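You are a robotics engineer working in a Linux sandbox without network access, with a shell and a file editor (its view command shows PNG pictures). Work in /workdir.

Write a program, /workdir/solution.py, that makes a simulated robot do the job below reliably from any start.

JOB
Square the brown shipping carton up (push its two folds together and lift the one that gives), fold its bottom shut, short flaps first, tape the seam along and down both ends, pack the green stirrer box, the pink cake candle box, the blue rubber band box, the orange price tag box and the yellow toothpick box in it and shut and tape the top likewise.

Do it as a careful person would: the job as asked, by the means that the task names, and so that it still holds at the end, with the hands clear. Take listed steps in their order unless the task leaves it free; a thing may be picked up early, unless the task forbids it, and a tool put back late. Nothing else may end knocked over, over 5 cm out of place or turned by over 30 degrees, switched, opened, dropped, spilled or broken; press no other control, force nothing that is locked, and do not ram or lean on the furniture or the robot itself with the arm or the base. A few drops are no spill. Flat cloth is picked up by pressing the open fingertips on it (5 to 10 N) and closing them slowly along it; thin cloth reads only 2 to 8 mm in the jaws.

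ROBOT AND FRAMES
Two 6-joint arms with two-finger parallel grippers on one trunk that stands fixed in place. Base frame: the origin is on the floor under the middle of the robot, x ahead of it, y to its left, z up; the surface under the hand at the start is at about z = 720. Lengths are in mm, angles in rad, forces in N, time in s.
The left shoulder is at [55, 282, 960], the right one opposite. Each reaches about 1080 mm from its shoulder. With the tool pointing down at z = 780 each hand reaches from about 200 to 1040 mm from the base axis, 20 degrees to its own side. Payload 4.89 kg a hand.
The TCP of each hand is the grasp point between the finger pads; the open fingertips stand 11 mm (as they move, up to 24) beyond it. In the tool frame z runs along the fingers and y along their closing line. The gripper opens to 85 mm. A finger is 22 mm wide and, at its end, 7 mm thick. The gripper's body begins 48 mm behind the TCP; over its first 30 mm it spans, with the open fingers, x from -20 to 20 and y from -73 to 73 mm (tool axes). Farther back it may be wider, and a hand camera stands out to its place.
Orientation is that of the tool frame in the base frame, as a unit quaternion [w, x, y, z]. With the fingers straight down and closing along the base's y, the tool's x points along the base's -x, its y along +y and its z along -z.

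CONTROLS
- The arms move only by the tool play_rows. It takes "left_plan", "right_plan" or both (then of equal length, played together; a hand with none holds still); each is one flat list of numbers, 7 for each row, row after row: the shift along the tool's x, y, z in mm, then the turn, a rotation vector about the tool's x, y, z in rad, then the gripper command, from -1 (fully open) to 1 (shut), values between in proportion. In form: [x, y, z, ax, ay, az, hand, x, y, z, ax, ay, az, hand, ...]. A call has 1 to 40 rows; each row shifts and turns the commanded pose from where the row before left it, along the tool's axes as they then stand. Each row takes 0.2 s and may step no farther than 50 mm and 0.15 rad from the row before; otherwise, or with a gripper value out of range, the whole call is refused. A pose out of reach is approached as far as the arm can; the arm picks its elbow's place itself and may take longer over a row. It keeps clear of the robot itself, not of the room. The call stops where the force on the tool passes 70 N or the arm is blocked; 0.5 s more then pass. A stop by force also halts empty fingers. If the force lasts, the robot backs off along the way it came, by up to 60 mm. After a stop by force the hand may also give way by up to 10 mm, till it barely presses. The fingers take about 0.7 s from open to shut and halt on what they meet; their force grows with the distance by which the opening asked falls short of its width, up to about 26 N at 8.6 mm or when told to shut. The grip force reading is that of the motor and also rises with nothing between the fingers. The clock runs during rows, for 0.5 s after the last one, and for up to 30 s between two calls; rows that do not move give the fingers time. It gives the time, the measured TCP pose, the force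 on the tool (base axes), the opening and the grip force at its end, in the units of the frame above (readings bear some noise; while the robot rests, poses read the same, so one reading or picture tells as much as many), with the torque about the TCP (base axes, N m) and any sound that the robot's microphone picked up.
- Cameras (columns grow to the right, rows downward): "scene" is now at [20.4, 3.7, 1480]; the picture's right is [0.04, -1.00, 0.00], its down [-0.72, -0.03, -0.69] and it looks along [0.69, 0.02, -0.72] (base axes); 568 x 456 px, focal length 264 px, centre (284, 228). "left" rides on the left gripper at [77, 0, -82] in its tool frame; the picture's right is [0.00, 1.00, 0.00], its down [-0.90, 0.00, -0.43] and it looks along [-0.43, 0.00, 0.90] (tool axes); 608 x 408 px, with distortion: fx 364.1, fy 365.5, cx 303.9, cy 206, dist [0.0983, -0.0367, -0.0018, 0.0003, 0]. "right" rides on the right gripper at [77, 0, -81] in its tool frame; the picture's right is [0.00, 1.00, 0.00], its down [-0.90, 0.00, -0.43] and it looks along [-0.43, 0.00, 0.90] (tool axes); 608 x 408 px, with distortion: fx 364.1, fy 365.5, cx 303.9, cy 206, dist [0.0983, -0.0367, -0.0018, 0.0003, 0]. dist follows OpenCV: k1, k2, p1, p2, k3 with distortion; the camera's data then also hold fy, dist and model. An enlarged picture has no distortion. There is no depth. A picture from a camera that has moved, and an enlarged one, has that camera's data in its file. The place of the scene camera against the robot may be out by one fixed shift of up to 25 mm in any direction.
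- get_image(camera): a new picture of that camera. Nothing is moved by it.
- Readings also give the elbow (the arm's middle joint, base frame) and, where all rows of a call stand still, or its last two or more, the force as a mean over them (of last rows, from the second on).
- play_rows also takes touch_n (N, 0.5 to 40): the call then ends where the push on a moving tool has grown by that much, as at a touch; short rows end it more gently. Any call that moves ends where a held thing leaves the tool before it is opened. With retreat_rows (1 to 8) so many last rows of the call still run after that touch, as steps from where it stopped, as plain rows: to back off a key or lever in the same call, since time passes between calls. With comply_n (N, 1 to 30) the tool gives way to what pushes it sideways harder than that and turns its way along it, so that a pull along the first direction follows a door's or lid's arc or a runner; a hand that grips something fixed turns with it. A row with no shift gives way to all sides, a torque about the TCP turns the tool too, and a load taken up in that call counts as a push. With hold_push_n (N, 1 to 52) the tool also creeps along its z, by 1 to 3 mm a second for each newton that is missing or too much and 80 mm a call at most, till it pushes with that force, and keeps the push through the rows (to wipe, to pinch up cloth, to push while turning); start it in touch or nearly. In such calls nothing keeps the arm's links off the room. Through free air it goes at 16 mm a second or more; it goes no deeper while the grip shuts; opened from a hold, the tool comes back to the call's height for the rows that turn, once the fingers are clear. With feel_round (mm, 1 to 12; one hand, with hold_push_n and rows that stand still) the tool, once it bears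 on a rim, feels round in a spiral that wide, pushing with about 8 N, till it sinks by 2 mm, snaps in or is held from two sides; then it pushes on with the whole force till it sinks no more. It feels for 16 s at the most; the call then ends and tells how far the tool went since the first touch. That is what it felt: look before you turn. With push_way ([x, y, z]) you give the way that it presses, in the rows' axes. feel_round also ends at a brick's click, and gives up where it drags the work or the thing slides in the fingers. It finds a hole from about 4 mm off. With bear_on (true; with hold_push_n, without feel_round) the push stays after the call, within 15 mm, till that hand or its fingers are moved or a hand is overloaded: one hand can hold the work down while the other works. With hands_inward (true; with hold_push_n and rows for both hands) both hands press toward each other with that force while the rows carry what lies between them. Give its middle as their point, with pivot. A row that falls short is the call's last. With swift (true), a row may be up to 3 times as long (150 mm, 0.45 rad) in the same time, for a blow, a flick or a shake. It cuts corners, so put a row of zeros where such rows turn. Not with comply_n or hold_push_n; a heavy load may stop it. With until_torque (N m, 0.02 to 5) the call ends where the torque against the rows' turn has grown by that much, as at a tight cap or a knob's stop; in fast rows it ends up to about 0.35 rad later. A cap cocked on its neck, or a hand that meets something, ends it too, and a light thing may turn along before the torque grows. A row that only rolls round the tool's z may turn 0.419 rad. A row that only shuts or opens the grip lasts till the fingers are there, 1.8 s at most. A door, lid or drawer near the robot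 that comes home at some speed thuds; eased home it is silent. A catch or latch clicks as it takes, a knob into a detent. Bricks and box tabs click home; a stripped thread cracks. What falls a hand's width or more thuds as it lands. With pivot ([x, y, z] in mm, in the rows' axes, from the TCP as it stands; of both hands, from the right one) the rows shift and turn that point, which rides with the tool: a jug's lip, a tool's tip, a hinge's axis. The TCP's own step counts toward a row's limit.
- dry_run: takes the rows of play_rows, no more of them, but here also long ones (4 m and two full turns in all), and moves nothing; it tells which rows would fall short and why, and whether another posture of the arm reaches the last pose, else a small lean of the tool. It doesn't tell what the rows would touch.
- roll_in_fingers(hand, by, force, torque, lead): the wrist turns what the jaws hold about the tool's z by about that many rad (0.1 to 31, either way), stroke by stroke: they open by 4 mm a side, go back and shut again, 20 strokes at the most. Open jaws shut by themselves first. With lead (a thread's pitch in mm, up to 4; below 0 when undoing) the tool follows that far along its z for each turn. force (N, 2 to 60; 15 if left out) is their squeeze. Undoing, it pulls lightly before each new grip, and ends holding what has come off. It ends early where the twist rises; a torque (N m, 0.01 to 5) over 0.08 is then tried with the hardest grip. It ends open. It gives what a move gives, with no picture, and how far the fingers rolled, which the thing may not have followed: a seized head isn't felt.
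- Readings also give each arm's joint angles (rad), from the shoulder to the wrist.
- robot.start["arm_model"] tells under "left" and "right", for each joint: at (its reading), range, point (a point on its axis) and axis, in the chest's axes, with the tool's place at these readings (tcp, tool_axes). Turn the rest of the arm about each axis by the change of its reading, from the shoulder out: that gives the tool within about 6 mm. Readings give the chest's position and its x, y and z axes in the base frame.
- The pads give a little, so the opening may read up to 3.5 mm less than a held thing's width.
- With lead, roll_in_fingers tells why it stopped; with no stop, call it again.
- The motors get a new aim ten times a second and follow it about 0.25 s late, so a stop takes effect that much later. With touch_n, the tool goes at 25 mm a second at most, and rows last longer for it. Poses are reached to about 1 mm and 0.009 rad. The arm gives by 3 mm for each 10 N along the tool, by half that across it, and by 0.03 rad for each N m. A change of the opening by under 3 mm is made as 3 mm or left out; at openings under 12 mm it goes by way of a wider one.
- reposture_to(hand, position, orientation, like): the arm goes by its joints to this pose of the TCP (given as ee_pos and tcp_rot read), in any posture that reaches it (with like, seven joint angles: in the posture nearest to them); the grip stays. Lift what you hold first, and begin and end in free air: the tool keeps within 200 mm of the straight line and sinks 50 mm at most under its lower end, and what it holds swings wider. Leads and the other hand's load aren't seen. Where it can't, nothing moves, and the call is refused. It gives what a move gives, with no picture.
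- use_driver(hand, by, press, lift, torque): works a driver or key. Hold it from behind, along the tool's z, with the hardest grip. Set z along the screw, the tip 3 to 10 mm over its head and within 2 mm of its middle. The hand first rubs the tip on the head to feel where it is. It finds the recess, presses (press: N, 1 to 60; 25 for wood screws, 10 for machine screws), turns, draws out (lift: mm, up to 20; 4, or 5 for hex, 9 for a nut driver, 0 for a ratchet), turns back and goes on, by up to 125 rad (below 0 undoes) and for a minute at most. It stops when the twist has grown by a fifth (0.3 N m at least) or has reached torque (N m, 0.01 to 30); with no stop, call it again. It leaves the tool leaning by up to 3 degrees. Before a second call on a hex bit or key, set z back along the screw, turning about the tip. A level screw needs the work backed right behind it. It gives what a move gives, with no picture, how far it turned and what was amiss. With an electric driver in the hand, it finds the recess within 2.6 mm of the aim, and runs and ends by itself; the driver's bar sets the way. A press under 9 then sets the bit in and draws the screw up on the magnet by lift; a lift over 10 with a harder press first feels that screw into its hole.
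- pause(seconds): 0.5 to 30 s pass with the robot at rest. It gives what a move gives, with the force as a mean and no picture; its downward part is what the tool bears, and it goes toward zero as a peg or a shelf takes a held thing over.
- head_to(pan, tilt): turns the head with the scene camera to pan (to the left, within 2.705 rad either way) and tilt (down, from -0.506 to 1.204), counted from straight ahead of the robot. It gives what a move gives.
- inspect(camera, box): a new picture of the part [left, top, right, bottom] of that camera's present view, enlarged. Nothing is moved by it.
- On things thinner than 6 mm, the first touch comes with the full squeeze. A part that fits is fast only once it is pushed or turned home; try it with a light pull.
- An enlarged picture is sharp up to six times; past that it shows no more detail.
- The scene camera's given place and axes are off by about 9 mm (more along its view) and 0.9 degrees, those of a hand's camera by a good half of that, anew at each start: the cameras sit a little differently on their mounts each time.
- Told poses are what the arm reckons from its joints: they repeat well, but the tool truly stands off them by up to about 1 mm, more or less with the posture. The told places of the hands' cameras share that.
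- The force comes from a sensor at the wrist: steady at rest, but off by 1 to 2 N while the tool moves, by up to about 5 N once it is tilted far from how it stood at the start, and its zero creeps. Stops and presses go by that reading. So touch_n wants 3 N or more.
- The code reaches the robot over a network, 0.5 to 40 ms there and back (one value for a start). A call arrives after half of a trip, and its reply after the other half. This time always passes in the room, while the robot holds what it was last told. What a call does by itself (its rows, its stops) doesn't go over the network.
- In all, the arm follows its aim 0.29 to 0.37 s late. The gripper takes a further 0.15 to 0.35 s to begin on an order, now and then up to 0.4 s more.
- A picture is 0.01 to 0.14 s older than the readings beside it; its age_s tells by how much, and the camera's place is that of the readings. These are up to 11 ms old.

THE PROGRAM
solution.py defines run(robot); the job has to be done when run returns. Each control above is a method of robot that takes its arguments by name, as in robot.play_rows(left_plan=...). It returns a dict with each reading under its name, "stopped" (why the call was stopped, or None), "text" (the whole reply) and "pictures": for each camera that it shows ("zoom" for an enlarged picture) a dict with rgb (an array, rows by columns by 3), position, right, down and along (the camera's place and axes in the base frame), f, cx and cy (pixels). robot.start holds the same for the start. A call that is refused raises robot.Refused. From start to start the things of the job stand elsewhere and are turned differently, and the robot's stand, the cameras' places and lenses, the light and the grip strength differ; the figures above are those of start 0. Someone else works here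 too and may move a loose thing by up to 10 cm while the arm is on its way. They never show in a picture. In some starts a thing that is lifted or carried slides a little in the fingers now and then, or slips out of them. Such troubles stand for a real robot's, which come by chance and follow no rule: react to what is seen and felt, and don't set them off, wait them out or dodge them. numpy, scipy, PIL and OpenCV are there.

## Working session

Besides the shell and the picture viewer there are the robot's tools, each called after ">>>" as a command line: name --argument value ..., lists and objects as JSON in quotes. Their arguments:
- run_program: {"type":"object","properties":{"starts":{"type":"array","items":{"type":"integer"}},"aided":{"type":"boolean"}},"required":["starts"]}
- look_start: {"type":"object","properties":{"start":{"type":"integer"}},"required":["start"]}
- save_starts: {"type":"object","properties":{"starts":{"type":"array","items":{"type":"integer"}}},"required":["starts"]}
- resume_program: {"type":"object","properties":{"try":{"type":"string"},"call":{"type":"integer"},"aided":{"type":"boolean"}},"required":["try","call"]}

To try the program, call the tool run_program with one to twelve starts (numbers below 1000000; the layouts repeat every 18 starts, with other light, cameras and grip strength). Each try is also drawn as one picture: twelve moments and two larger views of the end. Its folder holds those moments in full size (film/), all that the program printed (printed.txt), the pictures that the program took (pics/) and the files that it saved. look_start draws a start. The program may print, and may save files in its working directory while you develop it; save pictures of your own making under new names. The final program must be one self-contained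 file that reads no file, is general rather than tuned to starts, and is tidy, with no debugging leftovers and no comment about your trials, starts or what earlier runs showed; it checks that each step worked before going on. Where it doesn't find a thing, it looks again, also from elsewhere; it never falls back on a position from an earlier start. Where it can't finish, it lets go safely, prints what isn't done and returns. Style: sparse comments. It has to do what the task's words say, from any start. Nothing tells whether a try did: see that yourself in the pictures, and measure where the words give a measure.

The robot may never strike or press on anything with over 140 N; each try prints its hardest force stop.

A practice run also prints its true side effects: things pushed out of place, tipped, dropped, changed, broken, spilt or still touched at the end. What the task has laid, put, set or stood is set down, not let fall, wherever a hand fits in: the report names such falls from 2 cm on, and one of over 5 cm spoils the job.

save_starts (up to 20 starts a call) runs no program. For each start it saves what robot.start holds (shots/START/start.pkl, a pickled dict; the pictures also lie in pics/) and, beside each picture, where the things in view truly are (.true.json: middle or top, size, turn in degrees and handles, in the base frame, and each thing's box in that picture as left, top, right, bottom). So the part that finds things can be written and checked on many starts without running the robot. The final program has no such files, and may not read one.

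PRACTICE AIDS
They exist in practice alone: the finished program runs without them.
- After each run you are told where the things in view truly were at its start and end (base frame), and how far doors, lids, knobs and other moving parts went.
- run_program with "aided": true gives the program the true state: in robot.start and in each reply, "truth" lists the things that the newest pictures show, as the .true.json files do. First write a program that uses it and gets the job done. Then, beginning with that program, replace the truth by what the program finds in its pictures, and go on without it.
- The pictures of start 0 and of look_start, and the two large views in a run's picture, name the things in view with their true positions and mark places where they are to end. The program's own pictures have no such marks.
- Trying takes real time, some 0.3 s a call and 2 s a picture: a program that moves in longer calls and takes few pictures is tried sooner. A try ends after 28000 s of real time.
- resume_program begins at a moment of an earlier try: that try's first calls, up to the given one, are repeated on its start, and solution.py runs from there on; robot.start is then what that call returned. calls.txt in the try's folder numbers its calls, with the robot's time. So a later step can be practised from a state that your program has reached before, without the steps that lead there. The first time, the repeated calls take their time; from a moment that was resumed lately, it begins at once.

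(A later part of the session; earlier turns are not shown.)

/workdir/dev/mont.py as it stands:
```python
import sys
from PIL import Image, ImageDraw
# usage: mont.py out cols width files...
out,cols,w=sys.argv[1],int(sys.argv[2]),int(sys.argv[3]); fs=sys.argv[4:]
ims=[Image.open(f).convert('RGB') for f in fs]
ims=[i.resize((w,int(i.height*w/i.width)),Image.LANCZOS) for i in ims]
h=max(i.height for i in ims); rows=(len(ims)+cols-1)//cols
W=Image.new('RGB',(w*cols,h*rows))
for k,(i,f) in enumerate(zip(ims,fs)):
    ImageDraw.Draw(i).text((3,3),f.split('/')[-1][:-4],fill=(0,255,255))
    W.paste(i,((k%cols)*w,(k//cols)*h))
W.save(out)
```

```bash
cd /workdir && ls runs/020_start0 runs/020_start0/pics runs/019_start0 runs/019_start0/film && grep -v '^ *$' runs/019_start0/printed.txt | cut -c1-200 | tail -75; cat dev/fake.py dev/cam.py
```

```text
runs/019_start0:
calls.txt
film
film.png
pics
printed.txt
rec.pkl
solution.py

runs/019_start0/film:
00_0s.png
01_19s.png
02_31s.png
03_49s.png
04_76s.png
05_94s.png
06_107s.png
07_127s.png
08_151s.png
09_181s.png
10_205s.png
11_235s.png

runs/020_start0:
calls.txt
film
film.png
pics
printed.txt
solution.py

runs/020_start0/pics:
131_zoom.json
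131_zoom.png
132_left.json
132_left.png
134_left.json
134_left.png
142_zoom.json
142_zoom.png
143_left.json
143_left.png
145_left.json
145_left.png
154_zoom.json
154_zoom.png
155_left.json
155_left.png
157_left.json
157_left.png
165_zoom.json
165_zoom.png
166_left.json
166_left.png
168_left.json
168_left.png
176_zoom.json
176_zoom.png
177_left.json
177_left.png
179_left.json
179_left.png
8 flat [-93.7  -5.7   0. ] -6.0
17 flat [-4.7 -1.5  0. ] 3.0
22 flat [-1.4 -1.4  0. ] 2.0
33 floor 0.18541740725709133
36 push [-0.8 29.6  3.7] [ -0.1 -28.7  -0.4]
38 opened 12.0 [ 1.2 29.5  3.1] [ -1.1 -27.3   0. ] | in [594, -7, 822] y-88
40 opened 40.0 [0.4 3.6 0.6] [-0.2 -4.1  0. ] | in [594, -24, 845] y-88; lw 42
43 opened 100.0 [0.6 0.6 6.1] [ 0.5 -0.9 -1.9] | in [595, -66, 816] y92; lw 105
46 alone [ 0.3 -0.4  6.3] | in [595, -66, 816] y92; lw 99
49 top 3.993560953274482 [0.4 0.1 1.6] [-0.5 -0.3  6.1] | in [595, -66, 816] y92; lw 99
51 right alone [-0.9  0.2  6.5] | in [595, -66, 816] y92; lw 99
52 over [ 0.1 -1.4  5.9] | in [596, -89, 789] y92; lw 115
54 over [ 0.7 -0.1  1.9] | in [597, -103, 751] y92; lw 134
66 back [1.2 0.5 5. ] | in [595, -43, 833] y-88; lw 86
71 rest | in [595, -42, 833] y-88; lw 86
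76 squeeze [ 0.1 11.2  0. ] [  0.  -10.2   2.1]
80 turned [-0.4  8.8 -0.9] [ 0.9 -7.3  0.2]
84 tumbled | in [689, -52, 886] y-180; lw 91
87 box [689. -52. 841.] 0.0 691.0 -51.0
91 ready | in [689, -52, 886] y-180; lw 91
94 half [-4.9  1.1  0.8] [5.2 1.3 1.1] | in [692, -52, 886] y179; rbf 46; lbf 42; lw 88
96 far [-3.   2.1  2.1] [-0.6  0.5  4.2] | in [693, -53, 886] y179; rbf 46; lbf 91; lw 88
100 again [ 0.3 -0.2 -0.2] [-0.5  0.5  3.6] | in [693, -53, 886] y179; lbf 92; rbf 22; lw 87
104 near [ 0.4 -1.   3.3] [1.  1.  3.3] | in [695, -51, 886] y178; lbf 92; rbf 85; lw 87
105 short [1.  0.3 4.6] [ 1.8 -0.2  3.8] | in [695, -51, 886] y178; rbf 88; lbf 89; lw 87
108 edge [0.7 0.3 4.6] [-0.4 -0.6  7. ] | in [695, -51, 886] y178; rbf 88; lbf 90; lw 87
110 right flap [0.2 2.2 4.3] [ 2.  -2.8  6. ] | in [695, -50, 886] y178; bbf 20; rbf 88; lbf 90; lw 87
112 right flap [0.2 0.8 4. ] [ 2.8 -1.   4.8] | in [695, -50, 886] y178; bbf 51; rbf 89; lbf 90; lw 87
114 right flap [ 0.6 -0.3  2.1] [1.1 3.9 8. ] | in [695, -53, 886] y178; bbf 90; lbf 90; rbf 90; lw 87
115 right flap [-0.8  0.3  2.2] [-0.6  2.6 13.7] | in [695, -53, 886] y178; bbf 90; lbf 90; rbf 90; lw 87
119 left ready [-0.7  1.4 -0.5] [-0.8  2.3 14.1] | in [695, -53, 886] y178; bbf 90; lbf 90; rbf 90; lw 87
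120 left half [-0.1  5.8  5.9] [-1.7 -1.9 13.9] | in [695, -55, 886] y178; bbf 90; lbf 90; rbf 90; fbf 33; lw 87
123 left down [-0.9  2.5  5.2] [-0.8  0.8 13.8] | in [695, -54, 886] y178; rbf 90; bbf 90; lbf 90; fbf 87; lw 87
124 left flap [-0.8  3.2  8.5] [ 1.7 -0.9  7.6] | in [695, -55, 886] y178; rbf 90; bbf 87; fbf 86; lbf 90; lw 87
127 gun at [758, -478, 749] 8
133 gun 22.0 [ 0.  -2.7  2.4]
144   roll 120 -9 off -1.8 push 4.5 gap 22.0 [-3.4  2.6  6.6]
145   roll 120 11 off -1.6 push 4.3 gap 22.0 [-3.7  2.5  6.8]
146   roll 120 31 off -1.4 push 3.7 gap 22.0 [-4.1  2.4  7. ]
147   roll 120 51 off -1.0 push 3.1 gap 22.0 [-3.7  2.4  7. ]
152   roll 108 65 off -1.4 push 4.8 gap 22.0 [-1.   1.6  2.2]
153   roll 81 65 off -0.6 push 3.1 gap 22.0 [-1.   0.7  2.6]
155   roll 46 65 off 0.7 push 6.4 gap 22.0 [-0.4  0.1  2.5]
156   roll 11 65 off 0.9 push 7.1 gap 22.0 [-0.7  0.   2.5]
158   roll -24 65 off 0.8 push 7.3 gap 22.0 [-0.5  0.1  2.4]
164   roll -49 65 off 0.7 push 6.6 gap 22.0 [ 0.3 -0.3  0.1]
166   roll -74 65 off 0.9 push 4.2 gap 22.0 [0.6 0.1 0. ]
169   roll -101 65 off 1.8 push 5.6 gap 22.0 [ 0.  -0.3 -0.2]
180   roll -118 47 off 4.3 push 3.2 gap 22.0 [ 1.6 -0.6  3.8]
181   roll -118 31 off 4.9 push 3.1 gap 22.0 [ 1.3 -0.5  4.2]
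182   roll -118 11 off 5.6 push 2.9 gap 22.0 [ 1.  -0.7  4.3]
184   roll -118 -9 off 6.3 push 3.8 gap 22.0 [ 1.6 -0.6  4.3]
187 taped | in [694, -56, 886] y179; fbf 51; rbf 87; lbf 87; bbf 50; lw 90
194 gun down [ 1.4 -1.1  2.9]
207 squeeze [-2.6 10.6 -2.3] [  1.  -10.   -2.3]
210 turned [ 2.1 11.4 -3.4] [ -2.5 -10.1   2.8]
214 tumbled | in [733, -48, 829] y-88; bbf 49; fbf 49; lbf 87
219 squeeze [-2.4 11.7 -1. ] [  0.3 -10.5  -1. ]
222 turned [-1.   8.8  4.2] [ 1.8 -8.   5.2]
226 tumbled | in [723, -52, 829] y-91; bbf 50; fbf 50; lbf 87
Traceback (most recent call last):
  File "solution.py", line 610, in run
    j.spread(e.box(720+SHUT_END))
    ~~~~~~~~^^^^^^^^^^^^^^^^^^^^^
  File "solution.py", line 333, in spread
    both(inside(0, 130, 0), inside(0, 90, 16), inside(0, 50, 16))
    ~~~~^^^^^^^^^^^^^^^^^^^^^^^^^^^^^^^^^^^^^^^^^^^^^^^^^^^^^^^^^
  File "solution.py", line 331, in both
    a.move(*map(list, zip(*poses)), **options)
    ~~~~~~^^^^^^^^^^^^^^^^^^^^^^^^^^^^^^^^^^^^
  File "solution.py", line 151, in move
    raise Trouble('the %s hand fell short of its aim' % hand)
<run_path>.Trouble: the left hand fell short of its aim
# offline stand-in robot: kinematics only, reports joint margins along the program's path
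import pickle,json,glob,sys
exec(open('/workdir/dev/base.py').read()); exec(open('/workdir/dev/kin.py').read())
class Fake:
    class Refused(Exception): pass
    def __init__(s,n):
        s.start=S=pickle.load(open('/workdir/shots/%d/start.pkl'%n,'rb')); s.t=0
        s.arm={h:Arm(S['arm_model'][h],np.array(S['chest position'])) for h in HANDS}
        s.q={h:s.arm[h].q0.copy() for h in HANDS}
        s.p={h:(np.array(S[h+'_ee_pos']),q2R(S[h+'_tcp_rot'])) for h in HANDS}; s.g={h:85 for h in HANDS}
        s.bad={}
    def reply(s,stopped=None):
        r={'t':s.t,'stopped':stopped,'text':''}
        for h in HANDS:
            x,y,z,w=Rot.from_matrix(s.p[h][1]).as_quat(); q=s.q[h]
            r.update({h+'_ee_pos':list(s.p[h][0]),h+'_tcp_rot':[w,x,y,z],h+'_contact_force':[0,0,0],h+'_finger_gap':s.g[h],h+'_joint angles':[q[0],q[1],0,*q[2:]]})
        return r
    def head_to(s,**k): return s.reply()
    def pause(s,seconds): s.t+=seconds; return s.reply()
    def flag(s,kind,h,val):
        f=sys._getframe(2); names=[]
        while f:
            if f.f_code.co_filename=='job' and f.f_code.co_name not in('play','move','go','both','settle','grip','<module>'): names.append('%s:%d'%(f.f_code.co_name,f.f_lineno))
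            f=f.f_back
        k=(kind,h,names[0] if names else '?'); s.bad[k]=min(s.bad.get(k,1e9),val)
    def play_rows(s,touch_n=None,**plans):
        n=len(next(iter(plans.values())))//7
        if touch_n: n=max(1,int(n*0.55))
        for i in range(n):
            pts={}
            for k,rows in plans.items():
                h=k[:-5]; r=np.array(rows[7*i:7*i+7]); p,R=s.p[h]
                assert np.linalg.norm(r[:3])<=50 and np.linalg.norm(r[3:6])<=0.15 and abs(r[6])<=1,r
                s.p[h]=(p+R@r[:3],R@Rot.from_rotvec(r[3:6]).as_matrix()); s.g[h]=(1-r[6])*42.5
                A=s.arm[h]; q,e=A.ik(s.q[h],*s.p[h]); st=np.abs(q-s.q[h]).max(); s.q[h]=q
                m=np.minimum(q-A.lim[:,0],A.lim[:,1]-q)
                if e>1: s.flag('reach',h,-e)
                elif q[2]<0.35: s.flag('stretch',h,q[2])
                m[2]=A.lim[2,1]-q[2]
                if m.min()<0.15: s.flag('limit q%d'%(m.argmin()+1),h,m.min())
                if st>0.45: s.flag('fast',h,-st)
                if abs(q[4])<0.25: s.flag('wrist',h,abs(q[4]))
            W={}
            for h in HANDS:
                p,R,pt,ax=s.arm[h].fk(s.q[h]); w2=p-242*R[:,2]
                W[h]=np.array([p-110*R[:,2],p-170*R[:,2],w2,pt[4],(pt[4]+w2)/2,pt[3]])
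                if W[h][2:,2].min()<800 and W[h][2+W[h][2:,2].argmin(),0]>s.edge-50: s.flag('low',h,W[h][2:,2].min())
            d=np.linalg.norm(W['left'][:,None]-W['right'][None],axis=2).min()
            if d<140: s.flag('close','both',d)
            y=W['right'][5]
            if y[1]-s.wall<(125 if 930<y[2]<1090 else 75): s.flag('wall','right',y[1]-s.wall)
        s.t+=0.2*n+0.5
        return s.reply('stopped in row %d: changed by as much as was asked'%n if touch_n else None)
import numpy as np, json, cv2
from PIL import Image
def load(f):
    f=f[:-4] if f.endswith('.png') else f
    c=json.load(open(f+'.json')); c['rgb']=np.array(Image.open(f+'.png').convert('RGB')); return c
def proj(c,P):
    P=np.asarray(P,float)-np.array(c['position']); z=P@np.array(c['along'])
    x=P@np.array(c['right'])/z; y=P@np.array(c['down'])/z
    if c.get('dist') is not None:
        k1,k2,p1,p2,k3=c['dist']; r2=x*x+y*y; k=1+r2*(k1+r2*(k2+r2*k3))
        x,y=x*k+2*p1*x*y+p2*(r2+2*x*x), y*k+p1*(r2+2*y*y)+2*p2*x*y
    return np.stack([c['cx']+c['f']*x,c['cy']+c.get('fy',c['f'])*y],-1)
def ray(c,u,v):
    K=np.array([[c['f'],0,c['cx']],[0,c.get('fy',c['f']),c['cy']],[0,0,1]])
    x,y=cv2.undistortPoints(np.array([[[u,v]]],float),K,np.array(c.get('dist',[0]*5),float))[0,0]
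    return np.array(c['along'])+x*np.array(c['right'])+y*np.array(c['down'])
def back(c,u,v,z):
    d=ray(c,u,v); p=np.array(c['position']); return p+d*(z-p[2])/d[2]
def rect(c,o,ex,ey,xr,yr,s=3,grid=10):
    X,Y=np.meshgrid(np.arange(xr[0],xr[1],1/s),np.arange(yr[1],yr[0],-1/s))
    uv=proj(c,np.array(o)+X[...,None]*np.array(ex)+Y[...,None]*np.array(ey)).astype(np.float32)
    im=cv2.remap(c['rgb'],uv[...,0]-.5,uv[...,1]-.5,cv2.INTER_CUBIC)
    if grid:
        o2=im.copy()
        for x in range(int(np.ceil(xr[0]/grid))*grid,xr[1],grid):
            u=int((x-xr[0])*s); cv2.line(o2,(u,0),(u,im.shape[0]),(0,255,255) if x%(5*grid)==0 else (200,200,200),1)
        for y in range(int(np.ceil(yr[0]/grid))*grid,yr[1],grid):
            v=int((yr[1]-y)*s); cv2.line(o2,(0,v),(im.shape[1],v),(0,255,255) if y%(5*grid)==0 else (200,200,200),1)
        im=cv2.addWeighted(im,.75,o2,.25,0)
        for x in range(int(np.ceil(xr[0]/grid/5))*grid*5,xr[1],grid*5): cv2.putText(im,str(x),(int((x-xr[0])*s),12),0,.4,(0,255,255))
        for y in range(int(np.ceil(yr[0]/grid/5))*grid*5,yr[1],grid*5): cv2.putText(im,str(y),(0,int((yr[1]-y)*s)),0,.4,(0,255,255))
    return im
```

View /workdir/start0/pics/000_scene.png

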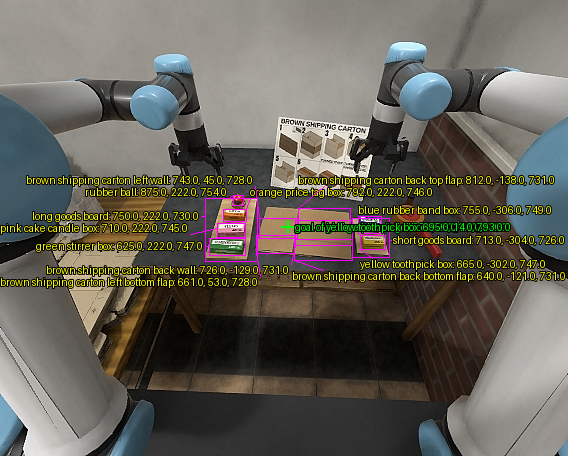

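```bash
cd /workdir && grep -v '^ *$' runs/020_start0/printed.txt | cut -c1-260; python3 dev/mont.py /tmp/m.png 3 500 runs/020_start0/pics/{134,145,157,168,179}_left.png runs/020_start0/pics/176_zoom.png; ls start0 start0/pics; ls pics | head
```

```text
147 a5 11N z -3.3 true 0.1 [1.4 0.4 9.7] [ 1.6  0.3 10.6] L [-0.7  2.5  0.3] gap 22.0 | in [695, -52, 886] y178; rbf 90; bbf 90; fbf 90; lbf 90
      [('red tape gun', [811.0, -55.0, 1052.0], 35.0, 94)] [('carton rig', 89.8), ('carton rig', 87.2), ('carton bac', 90.1), ('carton fro', 89.4), ('carton bac', 92.8), ('carton lef', 89.8), ('carton rig', 0.1), ('carton bac', 0.7)]
155 a22 7N z 0.4 true 2.0 [-1.4 -0.3  7.1] [ 0.4 -0.2  7. ] L [-1.4  2.7  1.8] gap 22.0 | in [695, -52, 886] y178; rbf 90; bbf 88; fbf 88; lbf 90
      [('red tape gun', [743.0, -53.0, 1058.0], 8.0, 94)] [('carton rig', 89.6), ('carton rig', 87.2), ('carton bac', 88.5), ('carton fro', 87.6), ('carton bac', 92.8), ('carton lef', 89.6), ('carton rig', 0.1), ('carton bac', 0.8)]
164 a22 11N left hard z -2.2 true 1.7 [-1.4 -0.7 10.2] [ 0.9 -0.6  8.3] L [-0.4  2.5  0.6] gap 22.0 | in [695, -52, 886] y178; rbf 90; bbf 89; fbf 88; lbf 90
      [('red tape gun', [718.0, -52.0, 1058.0], 8.0, 94)] [('carton rig', 89.6), ('carton rig', 87.2), ('carton bac', 88.6), ('carton fro', 87.7), ('carton bac', 92.8), ('carton lef', 89.6), ('carton rig', 0.1), ('carton bac', 0.8)]
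172 a5 5N z 0.5 true 2.2 [0.5 0.  6.1] [1.2 0.1 6.5] L [ 0.4  1.7 -0.3] gap 22.0 | in [695, -52, 886] y178; rbf 90; bbf 89; fbf 88; lbf 90
      [('red tape gun', [731.0, -52.0, 1054.0], 35.0, 94)] [('carton rig', 89.6), ('carton rig', 87.2), ('carton bac', 88.6), ('carton fro', 87.7), ('carton bac', 92.8), ('carton lef', 89.6), ('carton rig', 0.1), ('carton bac', 0.7)]
179 a5 3N z 1.6 true 2.3 [ 0.3 -0.8  4.5] [ 0.8 -0.4  6.7] L [-0.4  2.   0.5] gap 22.0 | in [695, -52, 886] y178; rbf 90; bbf 88; fbf 88; lbf 90
      [('red tape gun', [702.0, -51.0, 1054.0], 33.0, 94)] [('carton rig', 89.6), ('carton rig', 87.2), ('carton bac', 88.5), ('carton fro', 87.6), ('carton bac', 92.8), ('carton lef', 89.6), ('carton rig', 0.1), ('carton bac', 0.7)]
start0:
pics

start0/pics:
000_left.json
000_left.png
000_right.json
000_right.png
000_scene.json
000_scene.png
```

View /tmp/m.png

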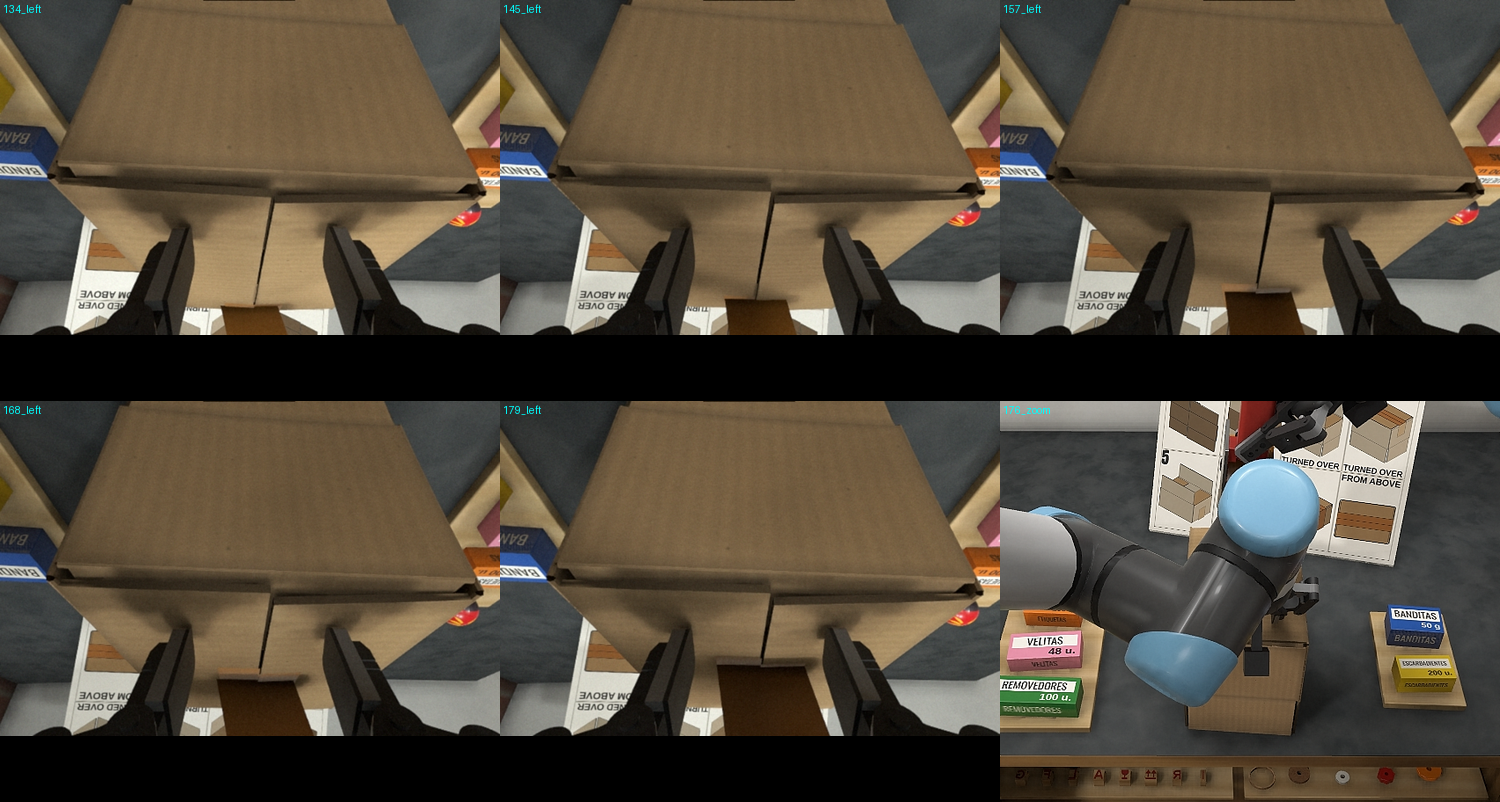

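```bash
cd /workdir && python3 - <<'E'
from PIL import Image
fs=['132','134','143','145','155','157','166','168','177','179']
W=Image.new('RGB',(4*400,3*300))
for i,f in enumerate(fs):
    im=Image.open('runs/020_start0/pics/%s_left.png'%f).crop((220,258,420,408)).resize((400,300),Image.LANCZOS)
    W.paste(im,(i%4*400,i//4*300))
W.save('/tmp/m.png')
E
ls runs/020_start0/film
```

```text
00_0s.png
01_12s.png
02_31s.png
03_43s.png
04_63s.png
05_82s.png
06_94s.png
07_114s.png
08_127s.png
09_143s.png
10_168s.png
11_180s.png
```

View /tmp/m.png

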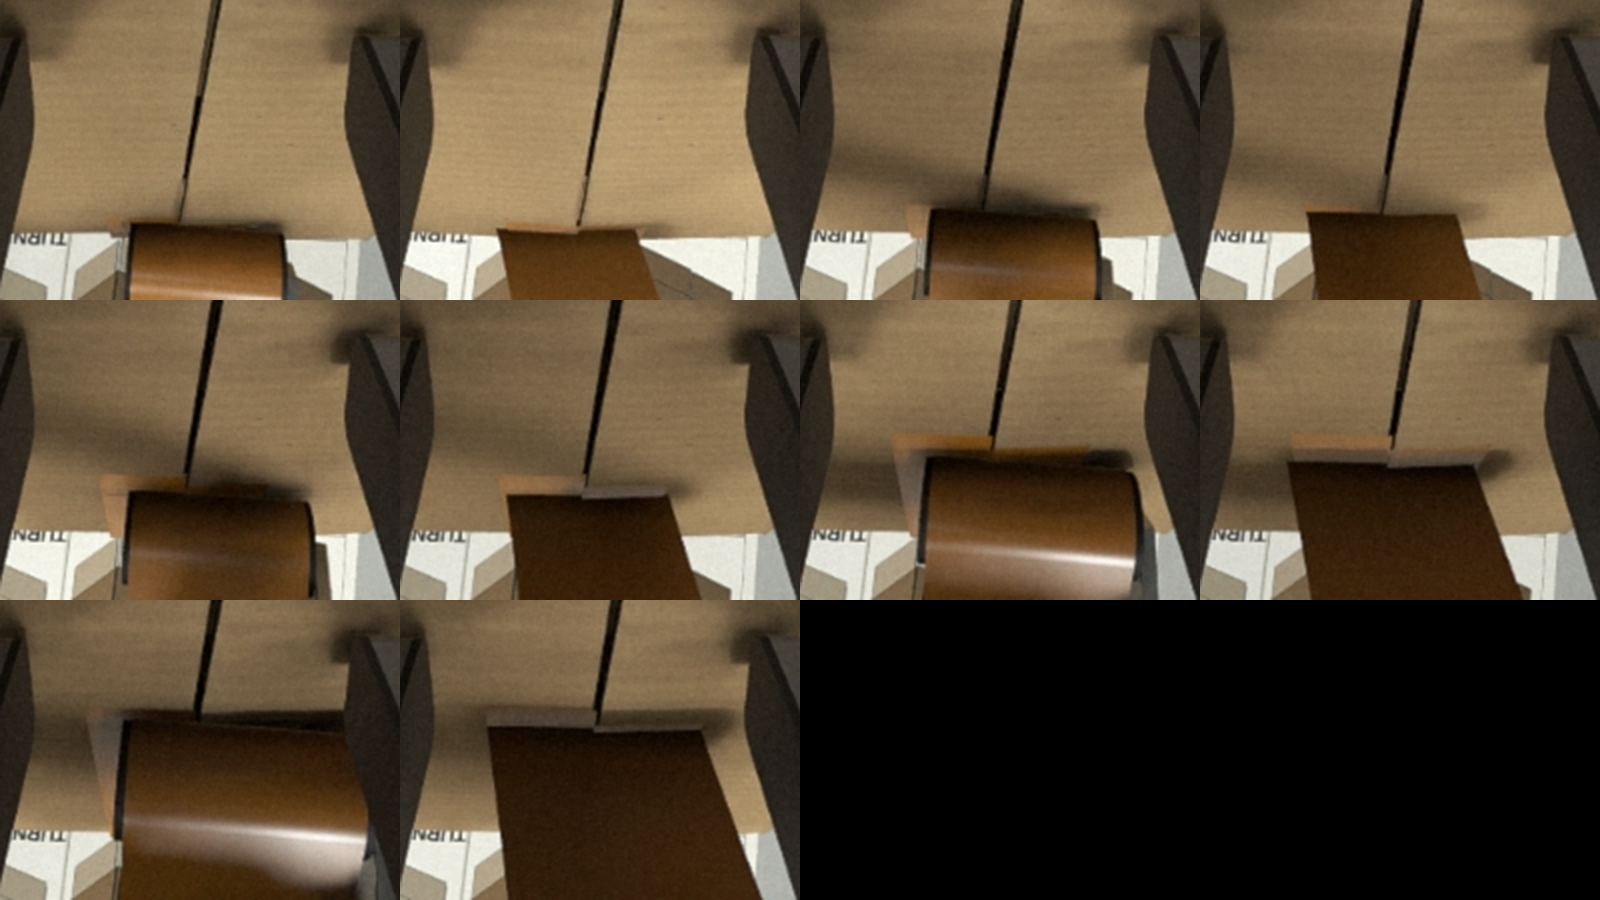

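View /workdir/runs/020_start0/film.png

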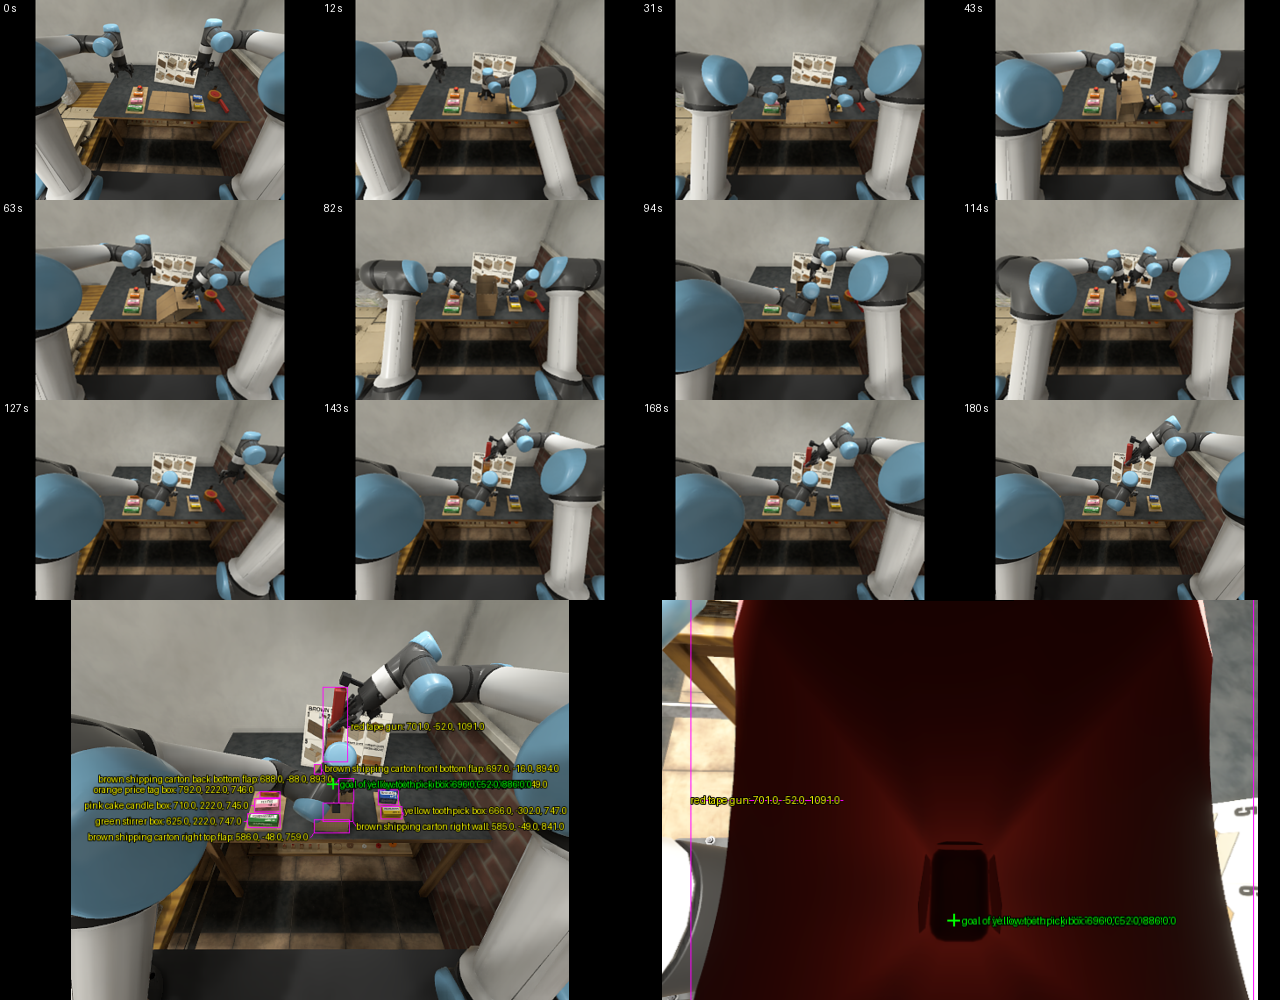

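```bash
cd /workdir && ls runs/014_start0/pics runs/015_start0/pics | grep png | tr '\n' ' '; grep -v '^ *$' runs/014_start0/printed.txt | cut -c1-230 | tail -32; echo; grep -v '^ *$' runs/015_start0/printed.txt | cut -c1-230 | tail -32
```

```text
072_zoom.png 077_zoom.png 083_zoom.png 091_zoom.png 094_zoom.png 096_zoom.png 098_zoom.png 102_zoom.png 103_zoom.png 104_zoom.png 106_left.png 112_zoom.png 113_left.png 118_zoom.png 124_zoom.png 128_zoom.png 131_zoom.png 133_left.png above t=86.8 stop None l p[573.2 -45.2 985.7] F[-1.5  1.3  0.1] gap 70.4 | r p[ 681.8 -423.3  880.3] F[ 0.2 -2.8 -1.5] gap 59.6
held None t90 FL [-1.   1.5 13.6] F [ 0.8 -2.8 -1.6] M [0.25, -0.05, 0.26] gap 59.6 d [ 0.4  0.4 -0.7] 
     [('carton', [677.0, 24.0, 841.0], 178.0, 90), ('red tape gun', [758.0, -478.0, 749.0], 8.0, 0)] [('right', 89.7), ('back ', 89.5), ('front', 87.8), ('left ', 91.0)]
grip t=93.0 stop None l p[574.  -45.7 910.6] F[-1.2  1.9 13.1] gap 74.0 | r p[ 711.  -502.   750.2] F[ 0.4 -2.5 -1.7] gap 22.0
hover None t99 FL [-2.1  2.3 13. ] F [ 0.4  0.  -4.9] M [0.08, 0.14, 0.0] gap 22.0 d [-0.4  0.4 -0.7] 
     [('carton', [677.0, 25.0, 841.0], 178.0, 90), ('red tape gun', [836.0, -55.0, 988.0], 7.0, 91)] [('right', 90.0), ('back ', 90.3), ('front', 88.9), ('left ', 91.0)]
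[0.082, 0.67, 0.0, 1.201, 2.128, 0.805, 1.731]
touch stopped in row 8 (right hand): the force on the tool changed by as much as was asked; the commanded pose now lies on the row's line, as far along as the tool got t102 FL [-2.3  1.5  7.5] F [ 1.9 -0.2 -4.6] M [0.08, -0.13, -0
x 118.29499898288817
press None t104 FL [-4.7  2.1  7.5] F [ 7.   0.4 -4.9] M [0.16, -1.03, -0.1] gap 22.0 d [ 1.6 -0.6  0.4] 
up None t105 FL [-5.9  1.8  7.5] F [ 5.7  0.  -5.4] M [-0.02, -0.93, -0.13] gap 22.0 d [ 1.5 -1.3  0.3] 
up None t107 FL [-2.2  1.5  7.4] F [ 3.7 -0.3 -4. ] M [0.07, -0.45, -0.05] gap 22.0 d [ 1.7 -0.4  0.8] 
corner None t110 FL [-1.3  1.4  4.8] F [ 1.3  0.2 -1.1] M [0.03, 0.14, 0.02] gap 22.0 d [ 1.2 -0.3  1.2] 
     [('carton', [677.0, 26.0, 841.0], 179.0, 90), ('red tape gun', [792.0, -54.0, 1055.0], 3.0, 91)] [('right', 89.6), ('back ', 87.9), ('front', 88.2), ('left ', 91.0)]
top None t112 FL [-1.5  1.7  4.9] F [ 1.  -0.3 -4.8] M [0.1, 0.21, 0.05] gap 22.0 d [ 0.9 -1.   1.1] 
     [('carton', [677.0, 26.0, 841.0], 179.0, 90), ('red tape gun', [751.0, -53.0, 1055.0], 3.0, 91)] [('right', 89.6), ('back ', 87.9), ('front', 88.2), ('left ', 91.0)]
top None t114 FL [-1.1  1.5  4.7] F [ 0.7  0.4 -4.7] M [0.03, 0.17, 0.02] gap 22.0 d [ 0.8 -0.6  2.2] 
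     [('carton', [677.0, 26.0, 841.0], 179.0, 90), ('red tape gun', [701.0, -51.0, 1056.0], 3.0, 91)] [('right', 89.6), ('back ', 87.9), ('front', 88.2), ('left ', 91.0)]
air None t115 FL [-1.2  1.5  4.9] F [ 1.1  0.4 -5.3] M [0.08, 0.19, 0.05] gap 22.0 d [ 1.  -0.8  2.8] 
     [('carton', [677.0, 26.0, 841.0], 179.0, 90), ('red tape gun', [692.0, -51.0, 1071.0], 3.0, 91)] [('right', 89.6), ('back ', 87.9), ('front', 88.2), ('left ', 91.0)]
free None t119 FL [-0.3  0.4 -0.2] F [ 0.7  0.3 -4.6] M [0.01, 0.17, 0.01] gap 22.0 d [ 1.2 -0.7  2.6] 
     [('carton', [677.0, 26.0, 841.0], 179.0, 90), ('red tape gun', [692.0, -51.0, 1071.0], 3.0, 91)] [('back ', 87.9), ('front', 88.2), ('right', 89.6), ('left ', 91.0)]
free None t119 FL [-0.3  0.4 -0.2] F [ 0.7  0.3 -4.6] M [0.01, 0.17, 0.01] gap 22.0 d [ 1.2 -0.7  2.6] 
     [('carton', [677.0, 26.0, 841.0], 179.0, 90), ('red tape gun', [692.0, -51.0, 1071.0], 3.0, 91)] [('back ', 87.9), ('front', 88.2), ('right', 89.6), ('left ', 91.0)]

aim t=125.0 stop None l p[ 757.    82.3 1008.1] F[-0.8  0.3  0.2] gap 70.4 | r p[ 668.9  -51.5 1117.3] F[ 0.4 -0.2 -4.5] gap 22.0
hold None t127 FL [-1.3 -0.1  3.5] F [-0.9 -0.4  8.6] M [0.31, 0.4, 0.04] gap 26.8 d [-1.8 -0.1  4.9] 
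touch stopped in row 3 (right hand): the force on the tool changed by as much as was asked; the commanded pose now lies on the row's line, as far along as the tool got t128 FL [0.1 0.7 0.6] F [ 0.3 -0.3 -3.6] M [0.1, 0.14, -0.01] 
z 13.733208461414279
press None t129 FL [0.  0.3 0.1] F [ 0.2 -0.1 -1.6] M [0.2, 0.14, 0.01] gap 24.4 d [ 0.8 -0.8  1.4] 
end stopped in row 5 (right hand): the held thing left the tool; the commanded pose is now the measured one t130 FL [-0.6  0.1  0.9] F [ 0.6 -0.6 -0.8] M [0.16, 0.01, 0.05] gap 22.0 d [0. 0. 0.] 
     [('carton', [677.0, 26.0, 841.0], 179.0, 90), ('red tape gun', [614.0, -40.0, 1057.0], -3.0, 89)] [('front', 88.6), ('left ', 91.0), ('back ', 88.6), ('right', 89.6)]
corner None t141 FL [-0.3  0.4  0.5] F [ 0.4 -1.7 -1.4] M [0.24, 0.2, 0.11] gap 25.6 d [0.2 0.6 0.2] 
wall None t143 FL [-0.4  0.6  0.4] F [ 0.7 -1.7 -1.1] M [0.21, 0.23, 0.14] gap 25.6 d [-0.2  0.6  0.5] 
     [('carton', [677.0, 26.0, 841.0], 179.0, 90), ('red tape gun', [471.0, -39.0, 940.0], -9.0, 91)] [('front', 88.5), ('left ', 91.0), ('back ', 88.5), ('right', 89.6)]
[0.319, 0.311, 0.0, 2.578, 3.937, 1.084, 1.826]
tilt44 None t145 FL [0.2 0.3 0.4] F [ 0.5 -1.4 -1.2] M [0.22, 0.22, 0.09] gap 25.6 d [-0.8  0.2  0.9] 
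head pan, tilt: [0.035, 0.806]
tilt38 None t146 FL [-0.1  0.9  0.5] F [-1.3 -1.3 -1.8] M [0.25, 0.2, 0.03] gap 25.6 d [-0.9  0.4  0.8] 
head pan, tilt: [0.035, 0.806]
tilt32 None t148 FL [-0.6  0.6  1.4] F [-0.8 -0.5 -0.9] M [0.17, 0.22, 0.04] gap 25.6 d [-0.8 -0.2  0.8] 
head pan, tilt: [0.035, 0.806]
tilt22 None t150 FL [-0.1  0.9  0.8] F [-1.8 -0.8 -1.6] M [0.21, 0.2, 0.01] gap 24.8 d [-0.8 -0.3  0.7] 
     [('carton', [701.0, 29.0, 841.0], -177.0, 90), ('red tape gun', [538.0, -41.0, 965.0], -17.0, 87)] [('front', 88.5), ('right', 89.6), ('back ', 88.4), ('left ', 90.9)]
pull None t151 FL [0.1 0.3 0.6] F [-2.1 -0.6 -0.7] M [0.1, 0.15, 0.0] gap 24.4 d [-1.  -0.   1.4] 
head pan, tilt: [0.035, 0.806]
off None t152 FL [-0.3  0.6  0.1] F [ 1.  -0.4 -1.2] M [0.15, 0.22, 0.06] gap 24.4 d [ 0.1 -0.1  0.2] 
off None t154 FL [-0.9  0.7  0.5] F [ 0.5 -0.3 -1. ] M [0.12, 0.18, -0.01] gap 24.4 d [ 0. -0. -0.] 
     [('carton', [707.0, 29.0, 841.0], -176.0, 90), ('red tape gun', [463.0, -38.0, 1000.0], -16.0, 87)] [('front', 88.4), ('right', 89.6), ('back ', 88.4), ('left ', 90.9)]
side None t156 FL [-0.2  0.2 -1.9] F [ 0.3 -0.1 -1.3] M [0.1, 0.11, -0.04] gap 23.2 d [-0.8  0.2  0.8] 
     [('carton', [707.0, 29.0, 841.0], -176.0, 90), ('red tape gun', [494.0, -158.0, 997.0], -28.0, 87)] [('front', 88.4), ('right', 89.6), ('back ', 88.4), ('left ', 90.9)]
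aim t=157.3 stop None l p[817.1  69.2 976.9] F[-0.5 -0.6 -0.3] gap 70.4 | r p[ 469.7 -162.  1050.6] F[ 0.6  0.4 -0.9] gap 23.6
```

```bash
cd /workdir && tail -45 runs/014_start0/solution.py; echo ------; tail -40 runs/015_start0/solution.py; ls runs/019_start0/pics | grep png | tr '\n' ' '
```

```text
        T=T['things'] if isinstance(T,dict) else T
        out={t['name'].replace('brown shipping ',''):t for t in T}
        if only:
            print('   truth:','; '.join('%s %s%s'%(k.replace('carton ',''),[int(x) for x in t.get('centre',t.get('top'))],(' @%.0f'%t['now']) if 'now' in t else ' y%.0f t%s'%(t['yaw'],t.get('tilt'))) for k,t in out.items() if only in k))
        return out
def G(gap): return 1-2*gap/85.
def tip(p,R,d=23.7): return (np.array(p,float)-R[:,2]*d,R)
def done(): print('\n'*5+' '*3000)
ROLLER=V(141.5,-50.5,0)
def gun_axes(alpha,yaw=0):
    # handle leans alpha from vertical toward the robot; columns u, v, w
    a=np.radians(alpha)
    return Rz(yaw)@np.array([[np.sin(a),0,-np.cos(a)],[np.cos(a),0,np.sin(a)],[0,-1,0]]).T
BOX=[220,140,380,280]
be=np.radians(45); _z=V(np.sin(be),0,-np.cos(be)); Rt=np.array([np.cross(V(0,1,0),_z),V(0,1,0),_z]).T; pt=V(-50,-18,2)
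def look(b,tag,box=BOX):
    print(tag,b.r['stopped'],'t%.0f'%b.r['t'],'FL',b.F('left'),'F',b.F('right'),'M',b.r['right_moment'],'gap',b.r['right_finger_gap'],'d',b.meas('right')[0]-b.cmd['right'][0],b.r['text'].split('\n')[-1][:80] if 'sound' in b.r['text'] else '')
    if box:
        T=b.truth(box=box,only=None)
        print('    ',[(k[-12:],v.get('centre'),v.get('yaw'),v.get('tilt')) for k,v in T.items() if 'tape' in k or k=='carton'],[(k[7:12],t['now']) for k,t in T.items() if 'bottom flap' in k])
def run(robot):
    b=Bot(robot)
    O=V(672,-49,0); Q=Rz(-2); top=895.5
    RL=Q@Ry(-30)@DOWN
    def hold(z): return tip(O+Q@V(-80,0,z)+RL[:,0]*11,RL,17.5)
    b.move(left=(b.cmd['left'][0]+V(0,30,90),),right=(b.cmd['right'][0]+V(0,-100,60),),v=48)
    Rg=Rz(8); pg=V(758,-478,749); R=Rz(-15)@Rg@Rt; p=pg+Rg@pt
    b.move(left=hold(top+80)+(G(70),),right=(p+V(-30,80,130),R,G(60)),v=48); b.show('above')
    b.move(left=hold(top-1),right=(p+V(-30,0,55),R),v=12); look(b,'held')
    b.move(right=(p,R),v=20); b.grip(right=1); b.show('grip')
    def gun(x,z,al):
        Gx=Q@gun_axes(al); return (O+Q@V(x,0,z)+Gx@(pt-ROLLER),Gx@Rt)
    a=gun(135,top+40,8)
    b.move(right=[(p+V(0,0,55),),(p+V(0,70,80),),(p+V(0,130,250),),(a[0]+V(0,-150,0),a[1]),a,gun(135,top-55,8)],v=48); look(b,'hover'); print(b.r['right_joint angles'])
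    b.move(right=gun(110,top-55,8),v=3,touch_n=3); look(b,'touch',None)
    x=(Q.T@(b.cmd['right'][0]-gun(0,0,8)[0]))[0]; print('x',x)
    b.move(right=gun(x-3,top-55,8),v=3); b.r=robot.pause(seconds=0.5); look(b,'press',None)
    b.move(right=gun(x-3,top-30,8),v=5); look(b,'up',None)
    b.move(right=gun(x-3,top,8),v=5); look(b,'up',None)
    b.move(right=[gun(108.5+10.5*np.cos(a),top+10.5*np.sin(a),8) for a in np.radians([30,60,90])]+[gun(90,top+10.5,8)],v=5); look(b,'corner')
    b.move(right=gun(50,top+10.5,8),v=8); look(b,'top')
    b.move(right=gun(0,top+10.5,8),v=8); look(b,'top')
    b.move(right=gun(-10,top+25,8),v=8); look(b,'air')
    b.move(left=hold(top+40),v=10); b.move(left=([600,200,1000],Rx(-30)@Rz(90)@DOWN),v=48); look(b,'free'); look(b,'free',[270,160,330,230])
    done()
------
    # handle leans alpha from vertical toward the robot; columns u, v, w
    a=np.radians(alpha)
    return Rz(yaw)@np.array([[np.sin(a),0,-np.cos(a)],[np.cos(a),0,np.sin(a)],[0,-1,0]]).T
BOX=[220,140,380,280]
be=np.radians(45); _z=V(np.sin(be),0,-np.cos(be)); Rt=np.array([np.cross(V(0,1,0),_z),V(0,1,0),_z]).T; pt=V(-50,-18,2)
def look(b,tag,box=BOX):
    print(tag,b.r['stopped'],'t%.0f'%b.r['t'],'FL',b.F('left'),'F',b.F('right'),'M',b.r['right_moment'],'gap',b.r['right_finger_gap'],'d',b.meas('right')[0]-b.cmd['right'][0],b.r['text'].split('\n')[-1][:80] if 'sound' in b.r['text'] else '')
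    if box:
        T=b.truth(box=box,only=None)
        print('    ',[(k[-12:],v.get('centre'),v.get('yaw'),v.get('tilt')) for k,v in T.items() if 'tape' in k or k=='carton'],[(k[7:12],t['now']) for k,t in T.items() if 'bottom flap' in k])
def aim(pos,at,up=V(0,0,-1)):
    # tool pose that puts the hand camera at pos, looking at 'at'
    d=at-pos; d/=np.linalg.norm(d); y=np.cross(d,up); y/=np.linalg.norm(y); u=np.cross(y,d)
    z=0.903*d+0.43*u; x=np.cross(y,z); R=np.array([x,y,z]).T
    return (pos-R@V(77,0,-82),R)
def run(robot):
    b=Bot(robot)
    O=V(672,-47,0); Q=Rz(-2); top=895.5
    def gun(x,z,al):
        Gx=Q@gun_axes(al); return (O+Q@V(x,0,z)+Gx@(pt-ROLLER),Gx@Rt)
    b.move(left=[([620,200,1020],DOWN),aim(V(770,190,1040),V(740,-47,880))],v=48); b.show('aim'); robot.get_image(camera='left')
    RL=Q@Rx(-40)@Rz(-90)@DOWN
    def hold(z): return tip(O+Q@V(0,56,z)-RL[:,0]*11,RL,17.5)
    b.move(left=[hold(top+40),hold(top-4)],right=gun(-25,top+12,20),v=30); look(b,'hold',None)
    b.move(right=gun(-25,top+5,20),v=3,touch_n=3); look(b,'touch',None)
    z=(b.cmd['right'][0]-gun(0,0,20)[0])[2]-top-1.5; print('z',z)
    b.move(right=gun(-25,top+z,20),v=3); look(b,'press',None)
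    b.move(right=gun(-108.5,top+z,52),v=8); look(b,'end'); robot.get_image(camera='left')
    b.move(right=[gun(-108.5-10.5*np.cos(a),top+z*np.sin(a),52) for a in np.radians([60,30,0])]+[gun(-119,top-30,52)],v=5); look(b,'corner',None)
    b.move(right=gun(-119,top-75,52),v=6); look(b,'wall',[250,190,340,270]); print(b.r['right_joint angles'])
    for al in (44,38,32):
        b.move(right=gun(-119,top-75,al),v=10,w=0.03); look(b,'tilt%d'%al,None); print(b.r['text'].split('\n')[-1][:150])
    b.move(right=gun(-123,top-75,22),v=10,w=0.03); look(b,'tilt22',[250,190,340,270])
    b.move(right=gun(-123,top-85,22),v=4); look(b,'pull',None); print(b.r['text'].split('\n')[-1][:150])
    b.move(right=gun(-160,top-70,22),v=10); look(b,'off',None)
    b.move(right=gun(-200,top-40,22),v=10); look(b,'off',[250,190,340,270])
    a=gun(-200,top-40,10)
    b.move(right=(a[0]+V(0,-120,0),a[1]),left=hold(top+40),v=20); look(b,'side',[250,170,340,270])
    b.move(left=aim(V(860,170,1000),V(770,-47,860)),v=48); b.show('aim'); robot.get_image(camera='left')
    done()
000_left.png 000_right.png 000_scene.png 003_zoom.png 004_zoom.png 005_zoom.png 008_left.png 009_right.png 011_left.png 012_right.png 013_zoom.png 019_zoom.png 025_zoom.png 031_zoom.png 039_zoom.png 041_zoom.png 044_zoom.png 046_zoom.png 050_zoom.png 052_zoom.png 054_zoom.png 056_zoom.png 060_zoom.png 064_zoom.png 073_zoom.png 076_zoom.png 078_zoom.png 081_zoom.png 083_zoom.png 086_zoom.png 088_zoom.png 090_zoom.png 094_zoom.png 096_zoom.png 098_zoom.png 101_zoom.png 103_zoom.png 105_zoom.png 108_zoom.png 110_zoom.png 112_zoom.png 113_zoom.png 116_right.png 157_zoom.png 164_zoom.png 172_zoom.png 181_zoom.png 184_zoom.png 186_zoom.png 
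```

```bash
cd /workdir && python3 dev/mont.py /tmp/m.png 4 400 runs/014_start0/pics/{094,096,098,102,103,104}_zoom.png runs/015_start0/pics/{106,113,133}_left.png runs/015_start0/pics/{118,124,131}_zoom.png; python3 dev/mont.py /tmp/m2.png 4 400 runs/019_start0/film/{08,09,10}*.png runs/019_start0/pics/157_zoom.png
```

```text
Traceback (most recent call last):
  File "/workdir/dev/mont.py", line 5, in <module>
    ims=[Image.open(f).convert('RGB') for f in fs]
         ~~~~~~~~~~^^^
FileNotFoundError: [Errno 2] No such file or directory: 'runs/014_start0/pics/104_zoom.png'
```

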